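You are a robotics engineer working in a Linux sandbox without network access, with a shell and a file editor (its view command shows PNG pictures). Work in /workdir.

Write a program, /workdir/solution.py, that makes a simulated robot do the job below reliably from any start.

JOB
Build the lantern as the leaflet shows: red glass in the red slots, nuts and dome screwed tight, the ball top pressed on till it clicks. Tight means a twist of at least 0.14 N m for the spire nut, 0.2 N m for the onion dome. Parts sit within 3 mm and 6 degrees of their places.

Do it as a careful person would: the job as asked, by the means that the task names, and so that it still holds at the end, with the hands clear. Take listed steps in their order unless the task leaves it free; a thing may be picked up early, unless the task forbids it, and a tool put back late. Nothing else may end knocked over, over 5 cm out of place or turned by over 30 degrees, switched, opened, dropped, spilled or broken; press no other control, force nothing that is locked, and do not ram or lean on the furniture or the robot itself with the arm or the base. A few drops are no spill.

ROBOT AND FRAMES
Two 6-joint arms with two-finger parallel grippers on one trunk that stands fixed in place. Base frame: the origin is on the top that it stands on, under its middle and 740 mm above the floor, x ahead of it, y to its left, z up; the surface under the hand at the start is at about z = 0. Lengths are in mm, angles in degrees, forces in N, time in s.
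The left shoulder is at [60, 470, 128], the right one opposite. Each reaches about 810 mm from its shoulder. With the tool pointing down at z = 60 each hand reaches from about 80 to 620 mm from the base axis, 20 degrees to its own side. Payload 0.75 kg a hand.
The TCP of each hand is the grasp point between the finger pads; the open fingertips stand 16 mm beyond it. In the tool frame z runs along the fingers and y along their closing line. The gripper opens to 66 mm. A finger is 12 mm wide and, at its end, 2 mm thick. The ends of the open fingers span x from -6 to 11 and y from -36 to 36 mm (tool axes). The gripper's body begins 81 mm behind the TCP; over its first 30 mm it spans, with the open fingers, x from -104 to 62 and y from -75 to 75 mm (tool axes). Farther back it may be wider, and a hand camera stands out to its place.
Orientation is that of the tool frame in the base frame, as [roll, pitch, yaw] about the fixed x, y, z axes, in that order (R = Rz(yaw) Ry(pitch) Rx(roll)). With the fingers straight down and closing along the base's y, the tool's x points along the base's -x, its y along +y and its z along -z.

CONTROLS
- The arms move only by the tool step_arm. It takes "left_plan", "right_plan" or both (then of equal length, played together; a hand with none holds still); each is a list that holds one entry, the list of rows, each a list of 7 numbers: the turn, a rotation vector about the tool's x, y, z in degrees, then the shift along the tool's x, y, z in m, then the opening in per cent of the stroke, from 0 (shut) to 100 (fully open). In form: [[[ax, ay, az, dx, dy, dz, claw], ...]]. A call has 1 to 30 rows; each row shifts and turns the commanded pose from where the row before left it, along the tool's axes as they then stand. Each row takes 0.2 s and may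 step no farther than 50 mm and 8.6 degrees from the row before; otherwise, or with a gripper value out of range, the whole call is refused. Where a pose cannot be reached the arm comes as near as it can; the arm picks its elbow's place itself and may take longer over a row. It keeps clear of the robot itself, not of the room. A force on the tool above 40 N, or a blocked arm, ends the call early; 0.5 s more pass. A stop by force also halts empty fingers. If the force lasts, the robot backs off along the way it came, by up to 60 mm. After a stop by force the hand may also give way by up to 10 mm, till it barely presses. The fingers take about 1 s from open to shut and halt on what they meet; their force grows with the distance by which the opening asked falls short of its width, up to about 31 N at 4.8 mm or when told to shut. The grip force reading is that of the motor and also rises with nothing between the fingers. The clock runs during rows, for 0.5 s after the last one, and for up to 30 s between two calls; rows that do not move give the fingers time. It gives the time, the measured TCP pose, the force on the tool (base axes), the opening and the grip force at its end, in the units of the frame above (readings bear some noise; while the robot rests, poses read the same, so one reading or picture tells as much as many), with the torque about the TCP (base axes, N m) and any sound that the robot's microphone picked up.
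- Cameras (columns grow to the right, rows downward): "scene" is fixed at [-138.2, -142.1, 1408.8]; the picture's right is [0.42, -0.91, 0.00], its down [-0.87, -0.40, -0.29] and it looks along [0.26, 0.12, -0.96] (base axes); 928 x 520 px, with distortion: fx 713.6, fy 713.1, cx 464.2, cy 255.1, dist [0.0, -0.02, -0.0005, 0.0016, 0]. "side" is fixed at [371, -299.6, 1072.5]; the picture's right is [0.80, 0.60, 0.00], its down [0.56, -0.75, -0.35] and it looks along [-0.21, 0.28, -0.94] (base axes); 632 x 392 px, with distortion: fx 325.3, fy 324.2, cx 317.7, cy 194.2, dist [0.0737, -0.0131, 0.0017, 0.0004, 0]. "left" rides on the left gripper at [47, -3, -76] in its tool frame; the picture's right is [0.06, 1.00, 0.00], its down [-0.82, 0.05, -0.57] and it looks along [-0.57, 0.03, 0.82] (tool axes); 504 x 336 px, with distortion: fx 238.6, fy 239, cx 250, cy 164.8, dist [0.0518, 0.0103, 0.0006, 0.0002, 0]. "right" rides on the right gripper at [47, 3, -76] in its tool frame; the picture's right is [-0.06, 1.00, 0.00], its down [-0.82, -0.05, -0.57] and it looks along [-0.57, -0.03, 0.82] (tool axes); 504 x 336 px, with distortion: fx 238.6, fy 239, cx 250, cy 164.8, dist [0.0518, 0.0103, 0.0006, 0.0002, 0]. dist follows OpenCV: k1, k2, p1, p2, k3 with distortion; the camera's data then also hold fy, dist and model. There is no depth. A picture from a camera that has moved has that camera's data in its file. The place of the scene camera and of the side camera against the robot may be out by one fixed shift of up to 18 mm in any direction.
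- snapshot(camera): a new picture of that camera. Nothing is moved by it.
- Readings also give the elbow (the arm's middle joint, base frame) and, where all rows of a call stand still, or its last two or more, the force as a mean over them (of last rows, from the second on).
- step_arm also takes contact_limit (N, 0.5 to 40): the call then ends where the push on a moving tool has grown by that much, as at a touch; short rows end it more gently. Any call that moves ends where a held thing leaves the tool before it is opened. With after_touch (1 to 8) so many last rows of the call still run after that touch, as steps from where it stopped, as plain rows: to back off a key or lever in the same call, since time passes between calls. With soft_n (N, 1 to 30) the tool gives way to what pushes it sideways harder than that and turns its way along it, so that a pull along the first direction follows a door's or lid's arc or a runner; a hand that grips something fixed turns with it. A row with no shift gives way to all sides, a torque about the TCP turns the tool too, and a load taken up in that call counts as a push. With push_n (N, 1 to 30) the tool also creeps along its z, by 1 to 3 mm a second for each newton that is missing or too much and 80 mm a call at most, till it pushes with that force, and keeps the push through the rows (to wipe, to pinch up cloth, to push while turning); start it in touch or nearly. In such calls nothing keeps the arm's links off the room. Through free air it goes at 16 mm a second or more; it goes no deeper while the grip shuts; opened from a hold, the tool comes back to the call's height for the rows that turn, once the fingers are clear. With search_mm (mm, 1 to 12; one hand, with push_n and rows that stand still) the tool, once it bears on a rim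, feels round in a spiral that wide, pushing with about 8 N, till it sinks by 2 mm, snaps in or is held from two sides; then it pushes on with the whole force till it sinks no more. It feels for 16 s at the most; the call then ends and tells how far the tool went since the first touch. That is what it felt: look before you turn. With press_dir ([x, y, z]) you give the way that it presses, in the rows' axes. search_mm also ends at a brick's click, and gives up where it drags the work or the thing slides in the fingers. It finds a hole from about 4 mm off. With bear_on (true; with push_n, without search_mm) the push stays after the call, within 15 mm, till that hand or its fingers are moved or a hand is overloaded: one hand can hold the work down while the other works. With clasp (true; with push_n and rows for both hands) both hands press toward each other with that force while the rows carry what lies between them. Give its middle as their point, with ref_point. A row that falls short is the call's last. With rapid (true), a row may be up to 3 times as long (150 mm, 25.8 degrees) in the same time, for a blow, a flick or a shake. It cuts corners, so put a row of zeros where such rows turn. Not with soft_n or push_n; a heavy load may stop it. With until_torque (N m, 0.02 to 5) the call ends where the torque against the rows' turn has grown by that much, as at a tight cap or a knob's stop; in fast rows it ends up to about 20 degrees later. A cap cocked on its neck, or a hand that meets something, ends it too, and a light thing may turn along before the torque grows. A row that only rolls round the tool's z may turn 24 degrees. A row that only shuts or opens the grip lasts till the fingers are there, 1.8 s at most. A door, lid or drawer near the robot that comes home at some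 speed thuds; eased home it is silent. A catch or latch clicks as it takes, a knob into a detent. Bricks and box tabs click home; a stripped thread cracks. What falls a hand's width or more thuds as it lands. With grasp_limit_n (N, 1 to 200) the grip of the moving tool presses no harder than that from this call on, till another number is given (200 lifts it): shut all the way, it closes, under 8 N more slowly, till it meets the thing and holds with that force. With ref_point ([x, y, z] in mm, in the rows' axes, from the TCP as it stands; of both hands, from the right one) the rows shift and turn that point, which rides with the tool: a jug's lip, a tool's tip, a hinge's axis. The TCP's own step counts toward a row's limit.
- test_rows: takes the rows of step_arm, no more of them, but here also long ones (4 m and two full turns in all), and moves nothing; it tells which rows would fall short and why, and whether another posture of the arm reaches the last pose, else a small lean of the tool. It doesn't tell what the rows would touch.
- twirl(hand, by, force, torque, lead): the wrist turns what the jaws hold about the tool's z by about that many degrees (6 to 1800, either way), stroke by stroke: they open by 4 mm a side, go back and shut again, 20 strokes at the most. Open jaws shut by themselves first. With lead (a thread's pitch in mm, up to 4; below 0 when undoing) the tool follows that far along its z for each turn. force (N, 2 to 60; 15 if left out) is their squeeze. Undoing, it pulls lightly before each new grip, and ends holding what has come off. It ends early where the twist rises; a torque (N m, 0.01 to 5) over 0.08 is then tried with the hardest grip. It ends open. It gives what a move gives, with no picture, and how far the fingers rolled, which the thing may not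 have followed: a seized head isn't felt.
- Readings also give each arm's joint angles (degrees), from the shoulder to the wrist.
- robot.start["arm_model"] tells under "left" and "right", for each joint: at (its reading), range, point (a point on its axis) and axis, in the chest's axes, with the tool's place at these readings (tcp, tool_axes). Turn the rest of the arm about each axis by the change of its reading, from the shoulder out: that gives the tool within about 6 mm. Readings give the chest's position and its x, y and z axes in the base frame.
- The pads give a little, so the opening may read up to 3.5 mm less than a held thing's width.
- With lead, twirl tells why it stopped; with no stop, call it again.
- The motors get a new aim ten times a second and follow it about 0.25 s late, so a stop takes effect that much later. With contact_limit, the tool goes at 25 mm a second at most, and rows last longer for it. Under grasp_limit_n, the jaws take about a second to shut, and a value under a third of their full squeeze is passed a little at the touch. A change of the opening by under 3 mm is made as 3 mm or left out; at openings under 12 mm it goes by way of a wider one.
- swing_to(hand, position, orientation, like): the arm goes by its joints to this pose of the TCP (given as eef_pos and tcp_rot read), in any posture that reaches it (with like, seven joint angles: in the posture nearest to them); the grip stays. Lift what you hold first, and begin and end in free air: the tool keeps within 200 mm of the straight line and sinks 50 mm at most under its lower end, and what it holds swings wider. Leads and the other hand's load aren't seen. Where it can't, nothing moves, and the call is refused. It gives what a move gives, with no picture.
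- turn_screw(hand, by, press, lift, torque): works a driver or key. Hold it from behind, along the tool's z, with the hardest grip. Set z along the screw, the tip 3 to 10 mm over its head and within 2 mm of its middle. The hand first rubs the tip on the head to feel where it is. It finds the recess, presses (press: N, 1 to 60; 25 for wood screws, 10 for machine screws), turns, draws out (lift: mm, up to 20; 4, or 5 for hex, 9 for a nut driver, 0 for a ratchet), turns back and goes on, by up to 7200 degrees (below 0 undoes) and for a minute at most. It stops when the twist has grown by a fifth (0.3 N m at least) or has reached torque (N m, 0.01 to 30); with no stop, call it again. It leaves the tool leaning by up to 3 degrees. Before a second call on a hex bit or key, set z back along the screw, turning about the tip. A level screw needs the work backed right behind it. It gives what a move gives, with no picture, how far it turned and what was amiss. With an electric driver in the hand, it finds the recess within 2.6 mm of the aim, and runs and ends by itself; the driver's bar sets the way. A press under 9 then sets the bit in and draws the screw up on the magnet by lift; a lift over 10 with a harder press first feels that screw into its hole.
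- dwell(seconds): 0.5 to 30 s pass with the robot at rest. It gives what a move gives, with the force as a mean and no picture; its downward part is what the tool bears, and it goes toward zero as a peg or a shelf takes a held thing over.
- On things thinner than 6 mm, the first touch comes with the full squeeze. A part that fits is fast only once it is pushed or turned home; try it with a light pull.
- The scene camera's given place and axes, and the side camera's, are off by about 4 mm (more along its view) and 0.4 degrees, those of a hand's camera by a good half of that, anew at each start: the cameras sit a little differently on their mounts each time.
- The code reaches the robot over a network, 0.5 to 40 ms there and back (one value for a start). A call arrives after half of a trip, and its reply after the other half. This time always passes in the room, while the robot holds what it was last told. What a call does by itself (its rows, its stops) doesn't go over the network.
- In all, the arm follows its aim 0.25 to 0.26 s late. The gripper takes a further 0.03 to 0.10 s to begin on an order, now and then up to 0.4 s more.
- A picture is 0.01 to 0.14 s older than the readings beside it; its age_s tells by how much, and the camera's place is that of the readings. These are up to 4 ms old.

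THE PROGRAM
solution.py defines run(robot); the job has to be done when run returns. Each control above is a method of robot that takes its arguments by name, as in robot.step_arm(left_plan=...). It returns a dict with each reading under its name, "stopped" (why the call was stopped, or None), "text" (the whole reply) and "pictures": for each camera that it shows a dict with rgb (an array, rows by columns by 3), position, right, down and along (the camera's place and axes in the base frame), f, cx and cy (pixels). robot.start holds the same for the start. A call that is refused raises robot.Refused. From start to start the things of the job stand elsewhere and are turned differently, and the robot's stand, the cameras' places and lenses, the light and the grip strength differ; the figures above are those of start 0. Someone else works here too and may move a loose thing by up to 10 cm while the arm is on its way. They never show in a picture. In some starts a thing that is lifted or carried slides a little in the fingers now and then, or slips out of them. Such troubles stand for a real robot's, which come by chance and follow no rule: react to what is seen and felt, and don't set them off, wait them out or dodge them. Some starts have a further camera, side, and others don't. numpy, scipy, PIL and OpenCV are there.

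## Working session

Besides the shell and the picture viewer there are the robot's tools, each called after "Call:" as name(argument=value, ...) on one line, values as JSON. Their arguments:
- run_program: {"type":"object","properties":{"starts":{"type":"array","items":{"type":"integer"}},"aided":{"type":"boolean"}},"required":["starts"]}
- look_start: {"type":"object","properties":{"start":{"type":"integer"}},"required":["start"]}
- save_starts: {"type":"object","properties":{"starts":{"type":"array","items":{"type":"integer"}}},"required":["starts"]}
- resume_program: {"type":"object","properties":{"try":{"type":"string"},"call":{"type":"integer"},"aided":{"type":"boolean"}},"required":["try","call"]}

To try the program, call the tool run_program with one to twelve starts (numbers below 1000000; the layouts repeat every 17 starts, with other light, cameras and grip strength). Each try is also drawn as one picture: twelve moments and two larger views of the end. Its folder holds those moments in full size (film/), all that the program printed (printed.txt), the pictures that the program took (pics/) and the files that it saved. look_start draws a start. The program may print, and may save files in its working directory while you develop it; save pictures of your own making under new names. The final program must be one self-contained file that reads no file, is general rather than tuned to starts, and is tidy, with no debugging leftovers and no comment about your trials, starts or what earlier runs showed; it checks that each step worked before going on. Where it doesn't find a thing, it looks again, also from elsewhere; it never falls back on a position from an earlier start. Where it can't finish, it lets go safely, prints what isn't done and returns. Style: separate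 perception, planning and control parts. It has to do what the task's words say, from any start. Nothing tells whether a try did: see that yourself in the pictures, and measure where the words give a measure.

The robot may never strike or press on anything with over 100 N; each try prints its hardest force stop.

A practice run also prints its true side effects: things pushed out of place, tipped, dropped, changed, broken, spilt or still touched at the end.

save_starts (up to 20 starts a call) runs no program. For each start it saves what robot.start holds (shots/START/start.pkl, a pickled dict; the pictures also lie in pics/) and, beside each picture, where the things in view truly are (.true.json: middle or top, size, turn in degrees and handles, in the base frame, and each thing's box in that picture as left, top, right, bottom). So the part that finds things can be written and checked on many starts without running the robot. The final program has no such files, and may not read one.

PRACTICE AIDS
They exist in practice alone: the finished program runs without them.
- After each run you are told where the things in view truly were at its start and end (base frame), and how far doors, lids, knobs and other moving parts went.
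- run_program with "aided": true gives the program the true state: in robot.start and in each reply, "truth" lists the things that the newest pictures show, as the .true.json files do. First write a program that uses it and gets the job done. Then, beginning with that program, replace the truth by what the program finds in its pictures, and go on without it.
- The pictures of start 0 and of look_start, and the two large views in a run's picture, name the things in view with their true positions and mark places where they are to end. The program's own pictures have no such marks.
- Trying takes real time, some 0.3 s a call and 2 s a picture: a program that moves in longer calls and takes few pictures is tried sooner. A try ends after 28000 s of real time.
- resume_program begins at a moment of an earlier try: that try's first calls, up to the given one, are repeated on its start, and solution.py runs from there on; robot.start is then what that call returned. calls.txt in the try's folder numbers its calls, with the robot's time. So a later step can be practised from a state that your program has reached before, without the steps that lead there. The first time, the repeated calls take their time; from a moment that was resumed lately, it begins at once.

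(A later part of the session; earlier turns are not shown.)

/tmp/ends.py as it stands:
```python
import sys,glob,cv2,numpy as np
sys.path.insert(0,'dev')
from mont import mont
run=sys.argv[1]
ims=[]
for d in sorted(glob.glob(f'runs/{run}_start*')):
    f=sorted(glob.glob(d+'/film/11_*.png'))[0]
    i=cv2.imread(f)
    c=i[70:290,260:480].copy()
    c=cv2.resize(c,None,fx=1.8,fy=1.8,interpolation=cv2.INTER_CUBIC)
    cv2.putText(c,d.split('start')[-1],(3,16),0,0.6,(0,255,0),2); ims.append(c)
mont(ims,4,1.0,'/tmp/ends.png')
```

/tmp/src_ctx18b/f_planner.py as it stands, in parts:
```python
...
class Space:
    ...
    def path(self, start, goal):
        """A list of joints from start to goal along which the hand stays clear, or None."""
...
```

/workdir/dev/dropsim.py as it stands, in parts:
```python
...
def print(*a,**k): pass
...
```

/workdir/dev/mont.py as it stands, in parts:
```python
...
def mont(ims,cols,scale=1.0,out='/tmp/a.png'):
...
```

Call:
run_program(starts=[150,151,152,153,154,155,156,157,158,159,160,161])

```text
start 150: the program ran to its end; ended at 1441 s after 1177 calls; force stops 0; side effects: none; picture: runs/054_start150/film.png
truly, at the start (base frame, mm): lantern base middle [269.0, -35.0, 63.0], turned -89.0 degrees; candle socket middle [524.0, -349.0, 14.0], turned 131.0 degrees; short candle middle [465.0, -115.0, 29.0], turned -127.0 degrees; lantern column middle [245.0, 392.0, 60.0], turned -97.0 degrees; pierced brass panel middle [438.0, 332.0, 59.0], turned -26.0 degrees; lantern column middle [240.0, 342.0, 60.0], turned -97.0 degrees; red glass panel middle [449.0, 183.0, 59.0], turned -26.0 degrees; lantern column middle [234.0, 292.0, 60.0], turned -97.0 degrees; pierced brass panel middle [442.0,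 282.0, 59.0], turned -26.0 degrees; lantern column middle [228.0, 243.0, 60.0], turned -97.0 degrees; red glass panel middle [452.0, 133.0, 59.0], turned -26.0 degrees; lantern column middle [222.0, 193.0, 60.0], turned -97.0 degrees; pierced brass panel middle [445.0, 232.0, 59.0], turned -26.0 degrees; lantern column middle [216.0, 143.0, 60.0], turned -97.0 degrees; red glass panel middle [456.0, 83.0, 59.0], turned -26.0 degrees; lantern roof middle [270.0, -329.0, 14.0], turned 109.0 degrees
truly, at the end (base frame, mm): lantern base middle [269.0, -36.0, 63.0], turned -89.0 degrees; candle socket middle [269.0, -35.0, 30.0], turned -153.0 degrees; short candle middle [269.0, -35.0, 57.0], turned -111.0 degrees; lantern column middle [269.0, 26.0, 64.0], turned -137.0 degrees; pierced brass panel middle [297.0, 10.0, 63.0], turned -29.0 degrees; lantern column middle [215.0, -5.0, 64.0], turned -137.0 degrees; red glass panel middle [241.0, 13.0, 63.0], turned -149.0 degrees; lantern column middle [323.0, -4.0, 64.0], turned -104.0 degrees; pierced brass panel middle [216.0, -35.0, 63.0], turned -89.0 degrees; lantern column middle [216.0, -68.0, 64.0], turned -122.0 degrees; red glass panel middle [323.0, -35.0, 63.0], turned -89.0 degrees; lantern column middle [323.0, -66.0, 64.0], turned -90.0 degrees; pierced brass panel middle [296.0, -82.0, 63.0], turned -149.0 degrees; lantern column middle [270.0, -98.0, 64.0], turned -104.0 degrees; red glass panel middle [244.0, -83.0, 63.0], turned -29.0 degrees; lantern roof middle [269.0, -36.0, 126.0], turned 150.0 degrees
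Trouble: the nut is not where it was put.
The lantern is built.

start 151: the program ran to its end; ended at 1058 s after 798 calls; force stops 0; side effects: none; picture: runs/054_start151/film.png
truly, at the start (base frame, mm): lantern base middle [257.0, -23.0, 63.0], turned -83.0 degrees; candle socket middle [428.0, -263.0, 14.0], turned -56.0 degrees; short candle middle [445.0, -93.0, 29.0], turned 45.0 degrees; lantern column middle [228.0, 368.0, 60.0], turned -72.0 degrees; pierced brass panel middle [447.0, 373.0, 59.0], turned -31.0 degrees; lantern column middle [244.0, 320.0, 60.0], turned -72.0 degrees; red glass panel middle [445.0, 223.0, 59.0], turned -31.0 degrees; lantern column middle [260.0, 273.0, 60.0], turned -72.0 degrees; pierced brass panel middle [446.0, 323.0, 59.0], turned -31.0 degrees; lantern column middle [275.0, 225.0, 60.0], turned -72.0 degrees; red glass panel middle [444.0, 173.0, 59.0], turned -31.0 degrees; lantern column middle [291.0, 178.0, 60.0], turned -72.0 degrees; pierced brass panel middle [445.0, 273.0, 59.0], turned -31.0 degrees; lantern column middle [307.0, 130.0, 60.0], turned -72.0 degrees; red glass panel middle [443.0, 123.0, 59.0], turned -31.0 degrees; lantern roof middle [165.0, -303.0, 14.0], turned -85.0 degrees
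truly, at the end (base frame, mm): lantern base middle [257.0, -22.0, 63.0], turned -83.0 degrees; candle socket middle [257.0, -22.0, 30.0], turned -19.0 degrees; short candle middle [257.0, -22.0, 57.0], turned 69.0 degrees; lantern column middle [249.0, 39.0, 64.0], turned -115.0 degrees; pierced brass panel middle [278.0, 29.0, 63.0], turned -23.0 degrees; lantern column middle [200.0, 3.0, 64.0], turned -97.0 degrees; red glass panel middle [225.0, 21.0, 63.0], turned -144.0 degrees; lantern column middle [306.0, 15.0, 64.0], turned -97.0 degrees; pierced brass panel middle [203.0, -28.0, 63.0], turned -83.0 degrees; lantern column middle [207.0, -59.0, 64.0], turned -98.0 degrees; red glass panel middle [310.0, -17.0, 63.0], turned -84.0 degrees; lantern column middle [314.0, -47.0, 64.0], turned -83.0 degrees; pierced brass panel middle [291.0, -67.0, 63.0], turned -143.0 degrees; lantern column middle [264.0, -84.0, 64.0], turned -83.0 degrees; red glass panel middle [236.0, -69.0, 63.0], turned -23.0 degrees; lantern roof middle [257.0, -22.0, 126.0], turned -83.0 degrees
Trouble: the nut is not in the right hand.
Trouble: the right arm has no clear way.
Trouble: the right arm has no clear way.
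Trouble: the right arm has no clear way.
Trouble: the right arm has no clear way.
Trouble: the right arm has no clear way.
Trouble: the right arm has no clear way.
Trouble: the right arm has no clear way.
Trouble: the right arm has no clear way.
Trouble: the right arm has no clear way.
Trouble: the right arm has no clear way.
Trouble: the right arm has no clear way.
Trouble: the right arm has no clear way.
Trouble: the right arm has no clear way.
Trouble: the right arm has no clear way.
Stopped: the nut can't be fitted.
Not fitted: dome, ball, nut, nut, nut

start 152: the program ran to its end; ended at 1497 s after 1174 calls; force stops 0; side effects: none; picture: runs/054_start152/film.png
truly, at the start (base frame, mm): lantern base middle [315.0, -3.0, 63.0], turned -90.0 degrees; candle socket middle [460.0, 20.0, 14.0], turned -40.0 degrees; short candle middle [253.0, -223.0, 29.0], turned -79.0 degrees; lantern column middle [310.0, 445.0, 60.0], turned -103.0 degrees; pierced brass panel middle [450.0, 415.0, 59.0], turned -39.0 degrees; lantern column middle [298.0, 396.0, 60.0], turned -103.0 degrees; red glass panel middle [428.0, 267.0, 59.0], turned -39.0 degrees; lantern column middle [287.0, 347.0, 60.0], turned -103.0 degrees; pierced brass panel middle [443.0, 366.0, 59.0], turned -39.0 degrees; lantern column middle [276.0, 298.0, 60.0], turned -103.0 degrees; red glass panel middle [420.0, 217.0, 59.0], turned -39.0 degrees; lantern column middle [265.0, 250.0, 60.0], turned -103.0 degrees; pierced brass panel middle [435.0, 316.0, 59.0], turned -39.0 degrees; lantern column middle [254.0, 201.0, 60.0], turned -103.0 degrees; red glass panel middle [413.0, 168.0, 59.0], turned -39.0 degrees; lantern roof middle [376.0, -374.0, 14.0], turned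 36.0 degrees
truly, at the end (base frame, mm): lantern base middle [312.0, -4.0, 63.0], turned -94.0 degrees; short candle middle [311.0, -4.0, 57.0], turned -79.0 degrees; lantern column middle [315.0, 58.0, 64.0], turned -154.0 degrees; pierced brass panel middle [343.0, 43.0, 63.0], turned -34.0 degrees; lantern column middle [259.0, 30.0, 64.0], turned 169.0 degrees; red glass panel middle [286.0, 44.0, 63.0], turned -154.0 degrees; lantern column middle [367.0, 24.0, 64.0], turned -139.0 degrees; pierced brass panel middle [255.0, -1.0, 63.0], turned -94.0 degrees; lantern column middle [256.0, -32.0, 64.0], turned 146.0 degrees; red glass panel middle [363.0, -8.0, 63.0], turned -94.0 degrees; lantern column middle [364.0, -38.0, 64.0], turned -105.0 degrees; pierced brass panel middle [338.0, -53.0, 63.0], turned -154.0 degrees; lantern column middle [308.0, -66.0, 64.0], turned -110.0 degrees; red glass panel middle [284.0, -47.0, 63.0], turned -34.0 degrees; lantern roof middle [311.0, -3.0, 126.0], turned 26.0 degrees; spire nut middle [315.0, 58.0, 129.0], turned 153.0 degrees
The left arm stopped: stopped in row 4 (left hand): the held thing left the tool; the commanded pose is now the measured one
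Trouble: the column is not in the left hand.
The lantern is built.

start 153: the program ran to its end; ended at 1482 s after 1125 calls; force stops 0; side effects: none; picture: runs/054_start153/film.png
truly, at the start (base frame, mm): lantern base middle [316.0, 15.0, 63.0], turned 88.0 degrees; candle socket middle [166.0, 47.0, 14.0], turned 5.0 degrees; short candle middle [419.0, -112.0, 29.0], turned 112.0 degrees; lantern column middle [184.0, 370.0, 60.0], turned -110.0 degrees; pierced brass panel middle [288.0, 449.0, 59.0], turned -29.0 degrees; lantern column middle [167.0, 323.0, 60.0], turned -110.0 degrees; red glass panel middle [292.0, 299.0, 59.0], turned -29.0 degrees; lantern column middle [150.0, 276.0, 60.0], turned -110.0 degrees; pierced brass panel middle [290.0, 399.0, 59.0], turned -29.0 degrees; lantern column middle [133.0, 229.0, 60.0], turned -110.0 degrees; red glass panel middle [293.0, 249.0, 59.0], turned -29.0 degrees; lantern column middle [116.0, 182.0, 60.0], turned -110.0 degrees; pierced brass panel middle [291.0, 349.0, 59.0], turned -29.0 degrees; lantern column middle [99.0, 135.0, 60.0], turned -110.0 degrees; red glass panel middle [294.0, 199.0, 59.0], turned -29.0 degrees; lantern roof middle [272.0, -191.0, 14.0], turned -112.0 degrees
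truly, at the end (base frame, mm): lantern base middle [315.0, 18.0, 63.0], turned 88.0 degrees; candle socket middle [315.0, 19.0, 30.0], turned -26.0 degrees; short candle middle [314.0, 19.0, 57.0], turned 112.0 degrees; lantern column middle [262.0, 51.0, 64.0], turned -136.0 degrees; pierced brass panel middle [290.0, 66.0, 63.0], turned -151.0 degrees; lantern column middle [317.0, 80.0, 64.0], turned -125.0 degrees; red glass panel middle [261.0, 20.0, 63.0], turned -92.0 degrees; lantern column middle [260.0, -11.0, 64.0], turned -106.0 degrees; pierced brass panel middle [287.0, -28.0, 63.0], turned -32.0 degrees; lantern column middle [370.0, 48.0, 64.0], turned -76.0 degrees; red glass panel middle [342.0, 61.0, 63.0], turned -32.0 degrees; lantern column middle [313.0, -44.0, 64.0], turned -136.0 degrees; pierced brass panel middle [371.0, 17.0, 63.0], turned -92.0 degrees; lantern column middle [368.0, -14.0, 64.0], turned -152.0 degrees; red glass panel middle [341.0, -31.0, 63.0], turned -152.0 degrees; lantern roof middle [315.0, 19.0, 126.0], turned -151.0 degrees
Trouble: the nut is not where it was.
The lantern is built.

start 154: the program ran to its end; ended at 1492 s after 1251 calls; force stops 0; side effects: none; picture: runs/054_start154/film.png
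truly, at the start (base frame, mm): lantern base middle [295.0, -98.0, 63.0], turned -104.0 degrees; candle socket middle [430.0, -172.0, 14.0], turned -165.0 degrees; short candle middle [459.0, -266.0, 29.0], turned 60.0 degrees; lantern column middle [307.0, 307.0, 60.0], turned -107.0 degrees; pierced brass panel middle [414.0, 297.0, 59.0], turned -29.0 degrees; lantern column middle [293.0, 259.0, 60.0], turned -107.0 degrees; red glass panel middle [417.0, 147.0, 59.0], turned -29.0 degrees; lantern column middle [279.0, 211.0, 60.0], turned -107.0 degrees; pierced brass panel middle [415.0, 247.0, 59.0], turned -29.0 degrees; lantern column middle [264.0, 163.0, 60.0], turned -107.0 degrees; red glass panel middle [418.0, 97.0, 59.0], turned -29.0 degrees; lantern column middle [250.0, 115.0, 60.0], turned -107.0 degrees; pierced brass panel middle [416.0, 197.0, 59.0], turned -29.0 degrees; lantern column middle [236.0, 67.0, 60.0], turned -107.0 degrees; red glass panel middle [419.0, 47.0, 59.0], turned -29.0 degrees; lantern roof middle [257.0, -337.0, 14.0], turned -74.0 degrees
truly, at the end (base frame, mm): lantern base middle [294.0, -100.0, 63.0], turned -103.0 degrees; candle socket middle [294.0, -100.0, 30.0], turned -178.0 degrees; short candle middle [294.0, -99.0, 57.0], turned 75.0 degrees; lantern column middle [248.0, -57.0, 64.0], turned -151.0 degrees; pierced brass panel middle [242.0, -87.0, 63.0], turned -103.0 degrees; lantern column middle [307.0, -39.0, 64.0], turned -133.0 degrees; red glass panel middle [278.0, -51.0, 63.0], turned 17.0 degrees; lantern column middle [234.0, -118.0, 64.0], turned -119.0 degrees; pierced brass panel middle [330.0, -60.0, 63.0], turned -43.0 degrees; lantern column middle [353.0, -82.0, 64.0], turned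 -133.0 degrees; red glass panel middle [257.0, -139.0, 63.0], turned -43.0 degrees; lantern column middle [280.0, -159.0, 64.0], turned -118.0 degrees; pierced brass panel middle [310.0, -151.0, 63.0], turned -163.0 degrees; lantern column middle [339.0, -141.0, 64.0], turned -134.0 degrees; red glass panel middle [346.0, -111.0, 63.0], turned 77.0 degrees; lantern roof middle [294.0, -100.0, 126.0], turned -103.0 degrees
Trouble: the panel is not where it was put.
The lantern is built.

start 155: the program ran to its end; ended at 1616 s after 1237 calls; force stops 0; side effects: none; picture: runs/054_start155/film.png
truly, at the start (base frame, mm): lantern base middle [266.0, -19.0, 63.0], turned -93.0 degrees; candle socket middle [398.0, -93.0, 14.0], turned 98.0 degrees; short candle middle [165.0, -350.0, 29.0], turned -128.0 degrees; lantern column middle [248.0, 364.0, 60.0], turned -80.0 degrees; pierced brass panel middle [377.0, 369.0, 59.0], turned -29.0 degrees; lantern column middle [257.0, 314.0, 60.0], turned -80.0 degrees; red glass panel middle [379.0, 219.0, 59.0], turned -29.0 degrees; lantern column middle [266.0, 265.0, 60.0], turned -80.0 degrees; pierced brass panel middle [377.0, 319.0, 59.0], turned -29.0 degrees; lantern column middle [275.0, 216.0, 60.0], turned -80.0 degrees; red glass panel middle [379.0, 169.0, 59.0], turned -29.0 degrees; lantern column middle [284.0, 167.0, 60.0], turned -80.0 degrees; pierced brass panel middle [378.0, 269.0, 59.0], turned -29.0 degrees; lantern column middle [293.0, 118.0, 60.0], turned -80.0 degrees; red glass panel middle [380.0, 119.0, 59.0], turned -29.0 degrees; lantern roof middle [301.0, -295.0, 14.0], turned -89.0 degrees
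truly, at the end (base frame, mm): lantern base middle [265.0, -19.0, 63.0], turned -93.0 degrees; candle socket middle [265.0, -19.0, 30.0], turned 141.0 degrees; short candle middle [266.0, -19.0, 57.0], turned -103.0 degrees; lantern column middle [269.0, 43.0, 64.0], turned -108.0 degrees; pierced brass panel middle [295.0, 25.0, 63.0], turned -34.0 degrees; lantern column middle [213.0, 14.0, 64.0], turned -134.0 degrees; red glass panel middle [241.0, 29.0, 63.0], turned 27.0 degrees; lantern column middle [321.0, 8.0, 64.0], turned -94.0 degrees; pierced brass panel middle [211.0, -18.0, 63.0], turned -93.0 degrees; lantern column middle [210.0, -48.0, 64.0], turned -104.0 degrees; red glass panel middle [319.0, -23.0, 63.0], turned -93.0 degrees; lantern column middle [317.0, -53.0, 64.0], turned -69.0 degrees; pierced brass panel middle [290.0, -67.0, 63.0], turned -153.0 degrees; lantern column middle [261.0, -81.0, 64.0], turned -93.0 degrees; red glass panel middle [238.0, -62.0, 63.0], turned -33.0 degrees; lantern roof middle [265.0, -19.0, 126.0], turned -94.0 degrees
The right arm stopped: stopped in row 6 (right hand): the held thing left the tool; the commanded pose is now the measured one
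Trouble: the right arm was stopped on its way.
The left arm stopped: stopped in row 3 (left hand): the held thing left the tool; the commanded pose is now the measured one
Trouble: the nut is not in the left hand.
The lantern is built.

start 156: the program ran to its end; ended at 1501 s after 1160 calls; force stops 0; side effects: none; picture: runs/054_start156/film.png
truly, at the start (base frame, mm): lantern base middle [289.0, -57.0, 63.0], turned -94.0 degrees; candle socket middle [138.0, -193.0, 14.0], turned -69.0 degrees; short candle middle [403.0, 50.0, 29.0], turned 24.0 degrees; lantern column middle [300.0, 351.0, 60.0], turned -94.0 degrees; pierced brass panel middle [391.0, 373.0, 59.0], turned -23.0 degrees; lantern column middle [296.0, 301.0, 60.0], turned -94.0 degrees; red glass panel middle [409.0, 224.0, 59.0], turned -23.0 degrees; lantern column middle [293.0, 251.0, 60.0], turned -94.0 degrees; pierced brass panel middle [397.0, 323.0, 59.0], turned -23.0 degrees; lantern column middle [289.0, 202.0, 60.0], turned -94.0 degrees; red glass panel middle [415.0, 174.0, 59.0], turned -23.0 degrees; lantern column middle [286.0, 152.0, 60.0], turned -94.0 degrees; pierced brass panel middle [403.0, 274.0, 59.0], turned -23.0 degrees; lantern column middle [282.0, 102.0, 60.0], turned -94.0 degrees; red glass panel middle [421.0, 125.0, 59.0], turned -23.0 degrees; lantern roof middle [274.0, -342.0, 14.0], turned -1.0 degrees
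truly, at the end (base frame, mm): lantern base middle [288.0, -61.0, 63.0], turned -96.0 degrees; candle socket middle [289.0, -62.0, 30.0], turned -29.0 degrees; lantern column middle [295.0, 0.0, 64.0], turned -142.0 degrees; pierced brass panel middle [323.0, -17.0, 63.0], turned -36.0 degrees; lantern column middle [238.0, -25.0, 64.0], turned -127.0 degrees; red glass panel middle [266.0, -12.0, 63.0], turned 23.0 degrees; lantern column middle [345.0, -37.0, 64.0], turned -125.0 degrees; pierced brass panel middle [232.0, -57.0, 63.0], turned -96.0 degrees; lantern column middle [232.0, -87.0, 64.0], turned -130.0 degrees; red glass panel middle [342.0, -67.0, 63.0], turned 84.0 degrees; lantern column middle [338.0, -97.0, 64.0], turned -111.0 degrees; pierced brass panel middle [309.0, -108.0, 63.0], turned -156.0 degrees; lantern column middle [282.0, -122.0, 64.0], turned -111.0 degrees; red glass panel middle [259.0, -103.0, 63.0], turned -36.0 degrees; lantern roof middle [288.0, -61.0, 126.0], turned 24.0 degrees; spire nut middle [295.0, 0.0, 129.0], turned -146.0 degrees
The left arm stopped: stopped in row 15 (left hand): the held thing left the tool; the commanded pose is now the measured one
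Trouble: the left arm was stopped on its way.
The lantern is built.

start 157: the program ran to its end; ended at 1543 s after 1167 calls; force stops 0; side effects: none; picture: runs/054_start157/film.png
truly, at the start (base frame, mm): lantern base middle [287.0, -30.0, 63.0], turned -90.0 degrees; candle socket middle [410.0, -54.0, 14.0], turned -37.0 degrees; short candle middle [470.0, -367.0, 29.0], turned 70.0 degrees; lantern column middle [255.0, 371.0, 60.0], turned -87.0 degrees; pierced brass panel middle [448.0, 321.0, 59.0], turned -29.0 degrees; lantern column middle [257.0, 321.0, 60.0], turned -87.0 degrees; red glass panel middle [451.0, 171.0, 59.0], turned -29.0 degrees; lantern column middle [260.0, 271.0, 60.0], turned -87.0 degrees; pierced brass panel middle [449.0, 271.0, 59.0], turned -29.0 degrees; lantern column middle [263.0, 221.0, 60.0], turned -87.0 degrees; red glass panel middle [453.0, 121.0, 59.0], turned -29.0 degrees; lantern column middle [265.0, 171.0, 60.0], turned -87.0 degrees; pierced brass panel middle [450.0, 221.0, 59.0], turned -29.0 degrees; lantern column middle [268.0, 121.0, 60.0], turned -87.0 degrees; red glass panel middle [454.0, 71.0, 59.0], turned -29.0 degrees; lantern roof middle [278.0, -294.0, 14.0], turned 57.0 degrees
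truly, at the end (base frame, mm): lantern base middle [284.0, -35.0, 63.0], turned -90.0 degrees; candle socket middle [284.0, -34.0, 30.0], turned -7.0 degrees; short candle middle [284.0, -34.0, 57.0], turned 115.0 degrees; lantern column middle [283.0, 27.0, 64.0], turned -121.0 degrees; pierced brass panel middle [312.0, 14.0, 63.0], turned -30.0 degrees; lantern column middle [230.0, -4.0, 64.0], turned -121.0 degrees; red glass panel middle [256.0, 11.0, 63.0], turned -150.0 degrees; lantern column middle [337.0, -4.0, 64.0], turned -105.0 degrees; pierced brass panel middle [233.0, -36.0, 63.0], turned -90.0 degrees; lantern column middle [229.0, -66.0, 64.0], turned -103.0 degrees; red glass panel middle [337.0, -37.0, 63.0], turned -90.0 degrees; lantern column middle [337.0, -67.0, 64.0], turned -90.0 degrees; pierced brass panel middle [309.0, -82.0, 63.0], turned -150.0 degrees; lantern column middle [283.0, -98.0, 64.0], turned -106.0 degrees; red glass panel middle [258.0, -82.0, 63.0], turned -30.0 degrees; lantern roof middle [284.0, -35.0, 126.0], turned 29.0 degrees
The right arm stopped: stopped in row 1 (right hand): the held thing left the tool; the commanded pose is now the measured one
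Trouble: the right arm was stopped on its way.
The left arm stopped: stopped in row 1 (left hand): the held thing left the tool; the commanded pose is now the measured one
Trouble: the left arm was stopped on its way.
The lantern is built.

start 158: the program ran to its end; ended at 1374 s after 1073 calls; force stops 0; side effects: none; picture: runs/054_start158/film.png
truly, at the start (base frame, mm): lantern base middle [247.0, -27.0, 63.0], turned -89.0 degrees; candle socket middle [512.0, -415.0, 14.0], turned 11.0 degrees; short candle middle [388.0, -121.0, 29.0], turned -100.0 degrees; lantern column middle [130.0, 351.0, 60.0], turned -62.0 degrees; pierced brass panel middle [373.0, 370.0, 59.0], turned -24.0 degrees; lantern column middle [153.0, 307.0, 60.0], turned -62.0 degrees; red glass panel middle [388.0, 221.0, 59.0], turned -24.0 degrees; lantern column middle [176.0, 263.0, 60.0], turned -62.0 degrees; pierced brass panel middle [378.0, 320.0, 59.0], turned -24.0 degrees; lantern column middle [199.0, 219.0, 60.0], turned -62.0 degrees; red glass panel middle [394.0, 171.0, 59.0], turned -24.0 degrees; lantern column middle [223.0, 174.0, 60.0], turned -62.0 degrees; pierced brass panel middle [383.0, 270.0, 59.0], turned -24.0 degrees; lantern column middle [246.0, 130.0, 60.0], turned -62.0 degrees; red glass panel middle [399.0, 121.0, 59.0], turned -24.0 degrees; lantern roof middle [261.0, -277.0, 14.0], turned -84.0 degrees
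truly, at the end (base frame, mm): lantern base middle [246.0, -27.0, 63.0], turned -89.0 degrees; candle socket middle [247.0, -27.0, 30.0], turned 71.0 degrees; short candle middle [247.0, -27.0, 57.0], turned -82.0 degrees; lantern column middle [246.0, 35.0, 64.0], turned -11.0 degrees; pierced brass panel middle [273.0, 20.0, 63.0], turned -29.0 degrees; lantern column middle [192.0, 3.0, 64.0], turned -73.0 degrees; red glass panel middle [218.0, 19.0, 63.0], turned -149.0 degrees; lantern column middle [299.0, 6.0, 64.0], turned -65.0 degrees; pierced brass panel middle [190.0, -27.0, 63.0], turned -89.0 degrees; lantern column middle [194.0, -60.0, 64.0], turned -74.0 degrees; red glass panel middle [300.0, -24.0, 63.0], turned -89.0 degrees; lantern column middle [301.0, -57.0, 64.0], turned -59.0 degrees; pierced brass panel middle [274.0, -73.0, 63.0], turned -149.0 degrees; lantern column middle [248.0, -89.0, 64.0], turned -73.0 degrees; red glass panel middle [221.0, -74.0, 63.0], turned -29.0 degrees; lantern roof middle [247.0, -27.0, 126.0], turned -89.0 degrees
Trouble: the right arm has no clear way.
Trouble: the right arm has no clear way.
The lantern is built.

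start 159: the program ran to its end; ended at 1593 s after 1244 calls; force stops 0; side effects: none; picture: runs/054_start159/film.png
truly, at the start (base frame, mm): lantern base middle [287.0, -30.0, 63.0], turned -90.0 degrees; candle socket middle [472.0, -152.0, 14.0], turned -131.0 degrees; short candle middle [433.0, -59.0, 29.0], turned -93.0 degrees; lantern column middle [225.0, 409.0, 60.0], turned -97.0 degrees; pierced brass panel middle [331.0, 350.0, 59.0], turned -7.0 degrees; lantern column middle [219.0, 360.0, 60.0], turned -97.0 degrees; red glass panel middle [391.0, 212.0, 59.0], turned -7.0 degrees; lantern column middle [213.0, 310.0, 60.0], turned -97.0 degrees; pierced brass panel middle [351.0, 304.0, 59.0], turned -7.0 degrees; lantern column middle [207.0, 260.0, 60.0], turned -97.0 degrees; red glass panel middle [411.0, 167.0, 59.0], turned -7.0 degrees; lantern column middle [201.0, 211.0, 60.0], turned -97.0 degrees; pierced brass panel middle [371.0, 258.0, 59.0], turned -7.0 degrees; lantern column middle [194.0, 161.0, 60.0], turned -97.0 degrees; red glass panel middle [431.0, 121.0, 59.0], turned -7.0 degrees; lantern roof middle [234.0, -356.0, 14.0], turned 118.0 degrees
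truly, at the end (base frame, mm): lantern base middle [285.0, -33.0, 63.0], turned -91.0 degrees; candle socket middle [286.0, -33.0, 30.0], turned -130.0 degrees; short candle middle [286.0, -33.0, 57.0], turned -80.0 degrees; lantern column middle [286.0, 29.0, 64.0], turned -136.0 degrees; pierced brass panel middle [312.0, 14.0, 63.0], turned -31.0 degrees; lantern column middle [232.0, -1.0, 64.0], turned -137.0 degrees; red glass panel middle [259.0, 14.0, 63.0], turned 29.0 degrees; lantern column middle [340.0, -3.0, 64.0], turned -106.0 degrees; pierced brass panel middle [232.0, -32.0, 63.0], turned -91.0 degrees; lantern column middle [231.0, -64.0, 64.0], turned -121.0 degrees; red glass panel middle [339.0, -34.0, 63.0], turned -91.0 degrees; lantern column middle [339.0, -65.0, 64.0], turned -90.0 degrees; pierced brass panel middle [312.0, -79.0, 63.0], turned -150.0 degrees; lantern column middle [285.0, -95.0, 64.0], turned -121.0 degrees; red glass panel middle [258.0, -82.0, 63.0], turned -31.0 degrees; lantern roof middle [286.0, -32.0, 126.0], turned 149.0 degrees
Trouble: the nut is not where it was.
The lantern is built.

start 160: the program ran to its end; ended at 1370 s after 1064 calls; force stops 0; side effects: none; picture: runs/054_start160/film.png
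truly, at the start (base frame, mm): lantern base middle [264.0, -9.0, 63.0], turned -105.0 degrees; candle socket middle [396.0, -276.0, 14.0], turned 180.0 degrees; short candle middle [136.0, 42.0, 29.0], turned 75.0 degrees; lantern column middle [192.0, 459.0, 60.0], turned -86.0 degrees; pierced brass panel middle [396.0, 432.0, 59.0], turned -35.0 degrees; lantern column middle [195.0, 409.0, 60.0], turned -86.0 degrees; red glass panel middle [383.0, 283.0, 59.0], turned -35.0 degrees; lantern column middle [199.0, 359.0, 60.0], turned -86.0 degrees; pierced brass panel middle [392.0, 382.0, 59.0], turned -35.0 degrees; lantern column middle [202.0, 309.0, 60.0], turned -86.0 degrees; red glass panel middle [379.0, 233.0, 59.0], turned -35.0 degrees; lantern column middle [205.0, 259.0, 60.0], turned -86.0 degrees; pierced brass panel middle [387.0, 332.0, 59.0], turned -35.0 degrees; lantern column middle [208.0, 209.0, 60.0], turned -86.0 degrees; red glass panel middle [374.0, 183.0, 59.0], turned -35.0 degrees; lantern roof middle [150.0, -308.0, 14.0], turned -107.0 degrees
truly, at the end (base frame, mm): lantern base middle [264.0, -8.0, 63.0], turned -104.0 degrees; candle socket middle [264.0, -8.0, 30.0], turned -179.0 degrees; short candle middle [264.0, -7.0, 57.0], turned 30.0 degrees; lantern column middle [219.0, 36.0, 64.0], turned -107.0 degrees; pierced brass panel middle [212.0, 7.0, 63.0], turned -104.0 degrees; lantern column middle [279.0, 52.0, 64.0], turned -120.0 degrees; red glass panel middle [248.0, 44.0, 63.0], turned 15.0 degrees; lantern column middle [204.0, -25.0, 64.0], turned -120.0 degrees; pierced brass panel middle [302.0, 33.0, 63.0], turned -44.0 degrees; lantern column middle [324.0, 9.0, 64.0], turned -103.0 degrees;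 red glass panel middle [226.0, -47.0, 63.0], turned -45.0 degrees; lantern column middle [248.0, -68.0, 64.0], turned -104.0 degrees; pierced brass panel middle [279.0, -59.0, 63.0], turned -165.0 degrees; lantern column middle [308.0, -51.0, 64.0], turned -89.0 degrees; red glass panel middle [316.0, -22.0, 63.0], turned -105.0 degrees; lantern roof middle [264.0, -9.0, 126.0], turned 16.0 degrees
Trouble: the panel is not where it was put.
The lantern is built.

start 161: the program ran to its end; ended at 1370 s after 1154 calls; force stops 0; side effects: none; picture: runs/054_start161/film.png
truly, at the start (base frame, mm): lantern base middle [264.0, -51.0, 63.0], turned -108.0 degrees; candle socket middle [449.0, -252.0, 14.0], turned -155.0 degrees; short candle middle [419.0, -118.0, 29.0], turned 29.0 degrees; lantern column middle [268.0, 368.0, 60.0], turned -97.0 degrees; pierced brass panel middle [370.0, 376.0, 59.0], turned -33.0 degrees; lantern column middle [262.0, 318.0, 60.0], turned -97.0 degrees; red glass panel middle [363.0, 226.0, 59.0], turned -33.0 degrees; lantern column middle [257.0, 268.0, 60.0], turned -97.0 degrees; pierced brass panel middle [368.0, 326.0, 59.0], turned -33.0 degrees; lantern column middle [251.0, 219.0, 60.0], turned -97.0 degrees; red glass panel middle [361.0, 176.0, 59.0], turned -33.0 degrees; lantern column middle [245.0, 169.0, 60.0], turned -97.0 degrees; pierced brass panel middle [365.0, 276.0, 59.0], turned -33.0 degrees; lantern column middle [240.0, 119.0, 60.0], turned -97.0 degrees; red glass panel middle [358.0, 126.0, 59.0], turned -33.0 degrees; lantern roof middle [307.0, -429.0, 14.0], turned -74.0 degrees
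truly, at the end (base frame, mm): lantern base middle [258.0, -60.0, 63.0], turned -108.0 degrees; candle socket middle [258.0, -60.0, 30.0], turned -143.0 degrees; short candle middle [258.0, -59.0, 57.0], turned 27.0 degrees; lantern column middle [216.0, -14.0, 64.0], turned -153.0 degrees; pierced brass panel middle [206.0, -45.0, 63.0], turned -107.0 degrees; lantern column middle [277.0, 0.0, 64.0], turned -123.0 degrees; red glass panel middle [247.0, -7.0, 63.0], turned 12.0 degrees; lantern column middle [197.0, -73.0, 64.0], turned -141.0 degrees; pierced brass panel middle [298.0, -24.0, 63.0], turned -48.0 degrees; lantern column middle [318.0, -47.0, 64.0], turned -108.0 degrees; red glass panel middle [219.0, -97.0, 63.0], turned -48.0 degrees; lantern column middle [239.0, -119.0, 64.0], turned -118.0 degrees; pierced brass panel middle [268.0, -112.0, 63.0], turned -168.0 degrees; lantern column middle [299.0, -106.0, 64.0], turned -106.0 degrees; red glass panel middle [309.0, -76.0, 63.0], turned -108.0 degrees; lantern roof middle [258.0, -59.0, 126.0], turned 13.0 degrees
The lantern is built.
```

```bash
cd /workdir && python3 /tmp/ends.py 054; tail -n 60 runs/054_start151/calls.txt | tr '\n' ';'; echo; python3 - <<'E'
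import json,glob,os,numpy as np,re,sys,cv2
np.set_printoptions(precision=2,suppress=True)
fs=sorted(glob.glob('/workdir/runs/054_start151/pics/*.json'),key=lambda f:int(os.path.basename(f).split('_')[0]))[-12:]
for f in fs:
    d=json.load(open(f))
    p,r,dn,a=[np.array(d[k]) for k in('position','right','down','along')]
    s=1 if 'left' in f else -1
    Rc=np.array([[0.06*s,1,0],[-0.82,0.05*s,-0.57],[-0.57,0.03*s,0.82]]).T
    R=np.array([r,dn,a]).T@Rc.T
    print(os.path.basename(f),'tcp',p-R@np.array([47,-3*s,-76]),'z',R[:,2],'x',R[:,0])
os.system('python3 dev/mont.py 4 0.78 '+' '.join(f[:-5]+'.png' for f in fs))
E
sed -n 14,150p src/f_planner.py
```

```text
739 957.8 s snapshot;740 962.0 s step_arm;741 962.0 s snapshot;742 964.2 s step_arm;743 967.7 s step_arm;744 967.7 s snapshot;745 969.1 s step_arm;746 969.1 s snapshot;747 973.3 s step_arm;748 973.3 s snapshot;749 975.5 s step_arm;750 979.0 s step_arm;751 979.0 s snapshot;752 980.3 s step_arm;753 980.3 s snapshot;754 984.5 s step_arm;755 984.5 s snapshot;756 986.5 s step_arm;757 990.0 s step_arm;758 990.0 s snapshot;759 991.3 s step_arm;760 991.3 s snapshot;761 995.4 s step_arm;762 995.4 s snapshot;763 997.6 s step_arm;764 1001.1 s step_arm;765 1001.1 s snapshot;766 1002.4 s step_arm;767 1002.4 s snapshot;768 1006.6 s step_arm;769 1006.6 s snapshot;770 1008.9 s step_arm;771 1012.4 s step_arm;772 1012.4 s snapshot;773 1013.7 s step_arm;774 1013.7 s snapshot;775 1017.9 s step_arm;776 1017.9 s snapshot;777 1020.0 s step_arm;778 1023.5 s step_arm;779 1023.5 s snapshot;780 1024.8 s step_arm;781 1024.8 s snapshot;782 1029.1 s step_arm;783 1029.1 s snapshot;784 1031.3 s step_arm;785 1034.8 s step_arm;786 1034.8 s snapshot;787 1036.1 s step_arm;788 1036.1 s snapshot;789 1040.3 s step_arm;790 1040.3 s snapshot;791 1042.5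 s step_arm;792 1046.0 s step_arm;793 1046.0 s snapshot;794 1047.3 s step_arm;795 1047.3 s snapshot;796 1051.6 s step_arm;797 1051.6 s snapshot;798 1058.0 s step_arm;
826_right.json tcp [191.22  62.23 201.89] z [ 0.2   0.09 -0.97] x [-0.19  0.98  0.05]
828_right.json tcp [190.43  62.9  201.81] z [ 0.2   0.09 -0.97] x [-0.19  0.98  0.05]
830_right.json tcp [352.84 -66.05 163.31] z [-0.31  0.65 -0.69] x [0.79 0.58 0.19]
833_right.json tcp [189.91  62.79 202.12] z [ 0.2   0.09 -0.97] x [-0.19  0.98  0.05]
835_right.json tcp [189.95  62.92 202.21] z [ 0.2   0.09 -0.97] x [-0.19  0.98  0.05]
837_right.json tcp [352.08 -65.45 164.45] z [-0.31  0.66 -0.69] x [0.8  0.57 0.19]
840_right.json tcp [190.63  63.78 202.78] z [ 0.2   0.09 -0.97] x [-0.19  0.98  0.05]
842_right.json tcp [190.21  63.48 197.23] z [ 0.2   0.08 -0.98] x [-0.2   0.98  0.04]
844_right.json tcp [353.3  -65.74 163.58] z [-0.31  0.66 -0.68] x [0.79 0.58 0.19]
847_right.json tcp [191.4   64.43 201.79] z [ 0.2   0.09 -0.97] x [-0.19  0.98  0.05]
849_right.json tcp [189.85  64.11 199.99] z [ 0.2   0.09 -0.98] x [-0.2   0.98  0.05]
851_right.json tcp [353.35 -64.28 165.21] z [-0.31  0.66 -0.69] x [0.79 0.58 0.19]
             DOME: [(76, 34), (84, 40)], PANEL: []}


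def pointing(direction, tilt, roll):
    """The tool pointing down, tilted towards a heading and rolled."""
    return turn(2, direction) @ turn(1, 180 - tilt) @ turn(2, roll)


def hand_blocks(opening):
    """The solids of a hand in the tool frame, each with its shift and the margin that it has to keep."""
    fingers = [(block, np.array([0, side * opening / 2, 0]), FINGER_MARGIN if block.weight else 4.0)
               for side, shape in FINGERS.items() for block in shape.solids]
    return fingers + [(block, np.zeros(3), BODY_MARGIN) for block in HAND_BODY.solids]


class Space:
    """The room that one hand, with this opening and with what it holds, has among the things.

    hands are those that count, if not both as they stand; with a sweep, they are free to go down by that much.
    A hand that is grasping needs the gap between its fingers free, too.
    """

    def __init__(self, world, hand, opening, without=(), hands=None, sweep=0.0, grasping=False):
        self.world, self.hand = world, hand
        blocks = hand_blocks(opening)
        load = [t for t in world.present(without) if hand in lineage(t)]
        for thing in load:
            shape = thing.kind.shape
            blocks.append((box(*zip(shape.low, shape.high)).moved(world.relative(thing, hand)), np.zeros(3), 2.0))
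        self.corners = np.vstack([b.corners + at for b, at, _ in blocks])
        self.margins = np.concatenate([[margin if margin > FINGER_MARGIN else -9] * len(b.corners) for b, _, margin in blocks])
        if grasping:
            blocks.append((Block([(x, side * opening / 3, z - 2) for x, _, z in BLADE for side in (-1, 1)]), np.zeros(3), 3.5))
        self.planes = np.vstack([np.c_[b.planes[:, :3], b.planes[:, 3] - b.planes[:, :3] @ at - margin]
                                 for b, at, margin in blocks])
        self.first_plane = np.cumsum([0] + [len(b.planes) for b, _, _ in blocks])[:-1]
        clouds = [world.cloud([*without, *load])]
        self.floor = 0.0 if load else world.floor()
        for other in world.hands.values() if hands is None else hands:
            if other is not hand:
                elbow, wrist, tool = other.kinematics.frames(other.q)
                parts = [carry(tool, HAND_BODY.cloud)]
                parts += [carry(tool, shape.cloud + (0, side * other.width / 2, 0)) for side, shape in FINGERS.items()]
                parts += [np.linspace(elbow[:3, 3], wrist[:3, 3], 12) + 45 * d for d in np.vstack([np.eye(3), -np.eye(3)])]
                clouds += [np.vstack(parts)[::2] + depth * DOWN for depth in np.linspace(0, sweep, 1 + int(sweep / 25))]
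        self.cloud = np.vstack(clouds).astype(np.float32)

    def joints(self, T):
        q = self.hand.kinematics.joints(T)
        if q is not None:
            reading = q - self.world.joint_errors(self.hand, q)
            clear_of_wall = self.hand.kinematics.elbow_back(q)[1] > self.world.right_wall + 45
            if clear_of_wall and np.all((reading > JOINT_LOW) & (reading < JOINT_HIGH)):
                return q
        return None

    def room(self, T, enough=30.0):
        """The spare clearance with the tool at T, up to enough; negative where it collides or can't reach."""
        q = self.joints(T)
        if q is None:
            return -np.inf
        elbow, wrist = [frame[:3, 3] for frame in self.hand.kinematics.frames(q)[:2]]
        corners = carry(T, self.corners)
        spare = min(enough, np.min(corners[:, 2] - self.margins) - self.floor,
                    corners[:, 1].min() - self.world.right_wall - 5, self.world.far_wall - 5 - corners[:, 0].max())
        if corners[:, 2].min() < -0.5:
            spare = min(spare, -1.0)
        if spare < min(enough - 1, 0):
            return spare
        reach = max(enough, 0) + BODY_MARGIN
        near = self.cloud[self.cloud[:, 2] > corners[:, 2].min() - reach]
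        local = (near - T[:3, 3]) @ T[:3, :3]
        local = local[np.all((local > self.corners.min(axis=0) - reach) & (local < self.corners.max(axis=0) + reach), axis=1)]
        if len(local):
            spare = min(spare, np.maximum.reduceat(self.planes[:, :3] @ local.T + self.planes[:, 3:], self.first_plane).min())
        high = near[near[:, 2] > min(wrist[2], elbow[2]) - 43 - reach] - wrist
        if len(high):
            along = np.clip(high @ unit(elbow - wrist), 0, np.linalg.norm(elbow - wrist))
            spare = min(spare, np.linalg.norm(high - np.outer(along, unit(elbow - wrist)), axis=1).min() - 48)
        return spare

    def clear(self, a, b, spare):
        """Whether the straight way between two sets of joints keeps this clearance."""
        count = 2 + int(np.max(np.abs(b - a) * (9, 9, 8, 4, 4, 2)) / 14)
        shares = np.linspace(0, 1, count)[1:]
        return all(self.room(self.hand.kinematics.forward(a + share * (b - a)), spare + 1) >= spare
                   for share in sorted(shares, key=lambda s: abs(s - 0.5)))

    def exits(self, q, spare):
        """Joints higher up that are reached from q on a clear way; the tool leans or draws in where it is short of reach."""
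        T = self.hand.kinematics.forward(q)
        inward = unit((self.hand.kinematics.shoulder - T[:3, 3]) * (1, 1, 0))
        here = self.room(T)
        need = min(spare, here - 1.5) if np.isfinite(here) else -np.inf
        found = [(q, need)]
        for height in (25, 50, 90, 140, 200):
            for lean, pull in ((0, 0), (7, 0), (14, 0), (0, 40), (22, 0), (22, 40), (0, 100), (22, 100), (22, 170)):
                rotation = from_twist(np.r_[0, 0, 0, lean * np.cross(inward, DOWN)])[:3, :3] @ T[:3, :3]
                option = self.joints(pose(T[:3, 3] + pull * inward - height * DOWN, rotation))
                if option is not None and self.clear(q, option, need):
                    found.append((option, spare))
                    break
        trace_exits(spare, here, found)
        return found

    def path(self, start, goal):
        """A list of joints from start to goal along which the hand stays clear, or None."""
        middle = np.array([(start[0] + goal[0]) / 2, 0, 85, 0, 95, (start[5] + goal[5]) / 2])
        drawn_in = [np.array([q[0], 4, 76, 0, 100, q[5]]) for q in (start, goal)]
        off_the_pole = np.outer((8, 18), (np.sign(self.hand.kinematics.shoulder[1]), 0, 0, 0, 0, 0))
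        if self.clear(start, goal, 20):
            return [start, goal]
        for spare in (25.0, 15.0, 6.0, 1.0):
            ways = [([start, a, *via, b, goal],
                     min(need1, need2) if not via and min(need1, need2) > max(spare - 6, 0) else spare)
                    for (a, need1), (b, need2) in itertools.product(self.exits(start, spare), self.exits(goal, spare))
                    for via in ([], [middle], drawn_in, *zip(a + off_the_pole, b + off_the_pole))]
            for points, need in sorted(ways, key=lambda way: sum(effort(a, b) for a, b in zip(way[0], way[0][1:]))):
                if all(self.clear(a, b, need) for a, b in zip(points[1:], points[2:-1])):
                    return [start] + [b for a, b in zip(points, points[1:]) if b is not a]
        return None


def effort(a, b):
    """About how many seconds the way between two sets of joints takes."""
    return np.max(np.abs(b - a) / (22, 25, 25, 40, 40, 40))


def strain(q):
    """A penalty for joints near the ends of their ranges."""
    return np.sum(np.maximum(1 - np.minimum(q - JOINT_LOW, JOINT_HIGH - q) / (10, 10, 14, 15, 15, 12), 0) ** 2)


def viewpoint(space, point, distance, slant, unlike=(), without=(), roll=None, radius=12.0):
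    """A tool pose from which the camera sees what is within a radius of a point, about slant degrees off the vertical.

    Directions that differ from those from the points in unlike are preferred.
```

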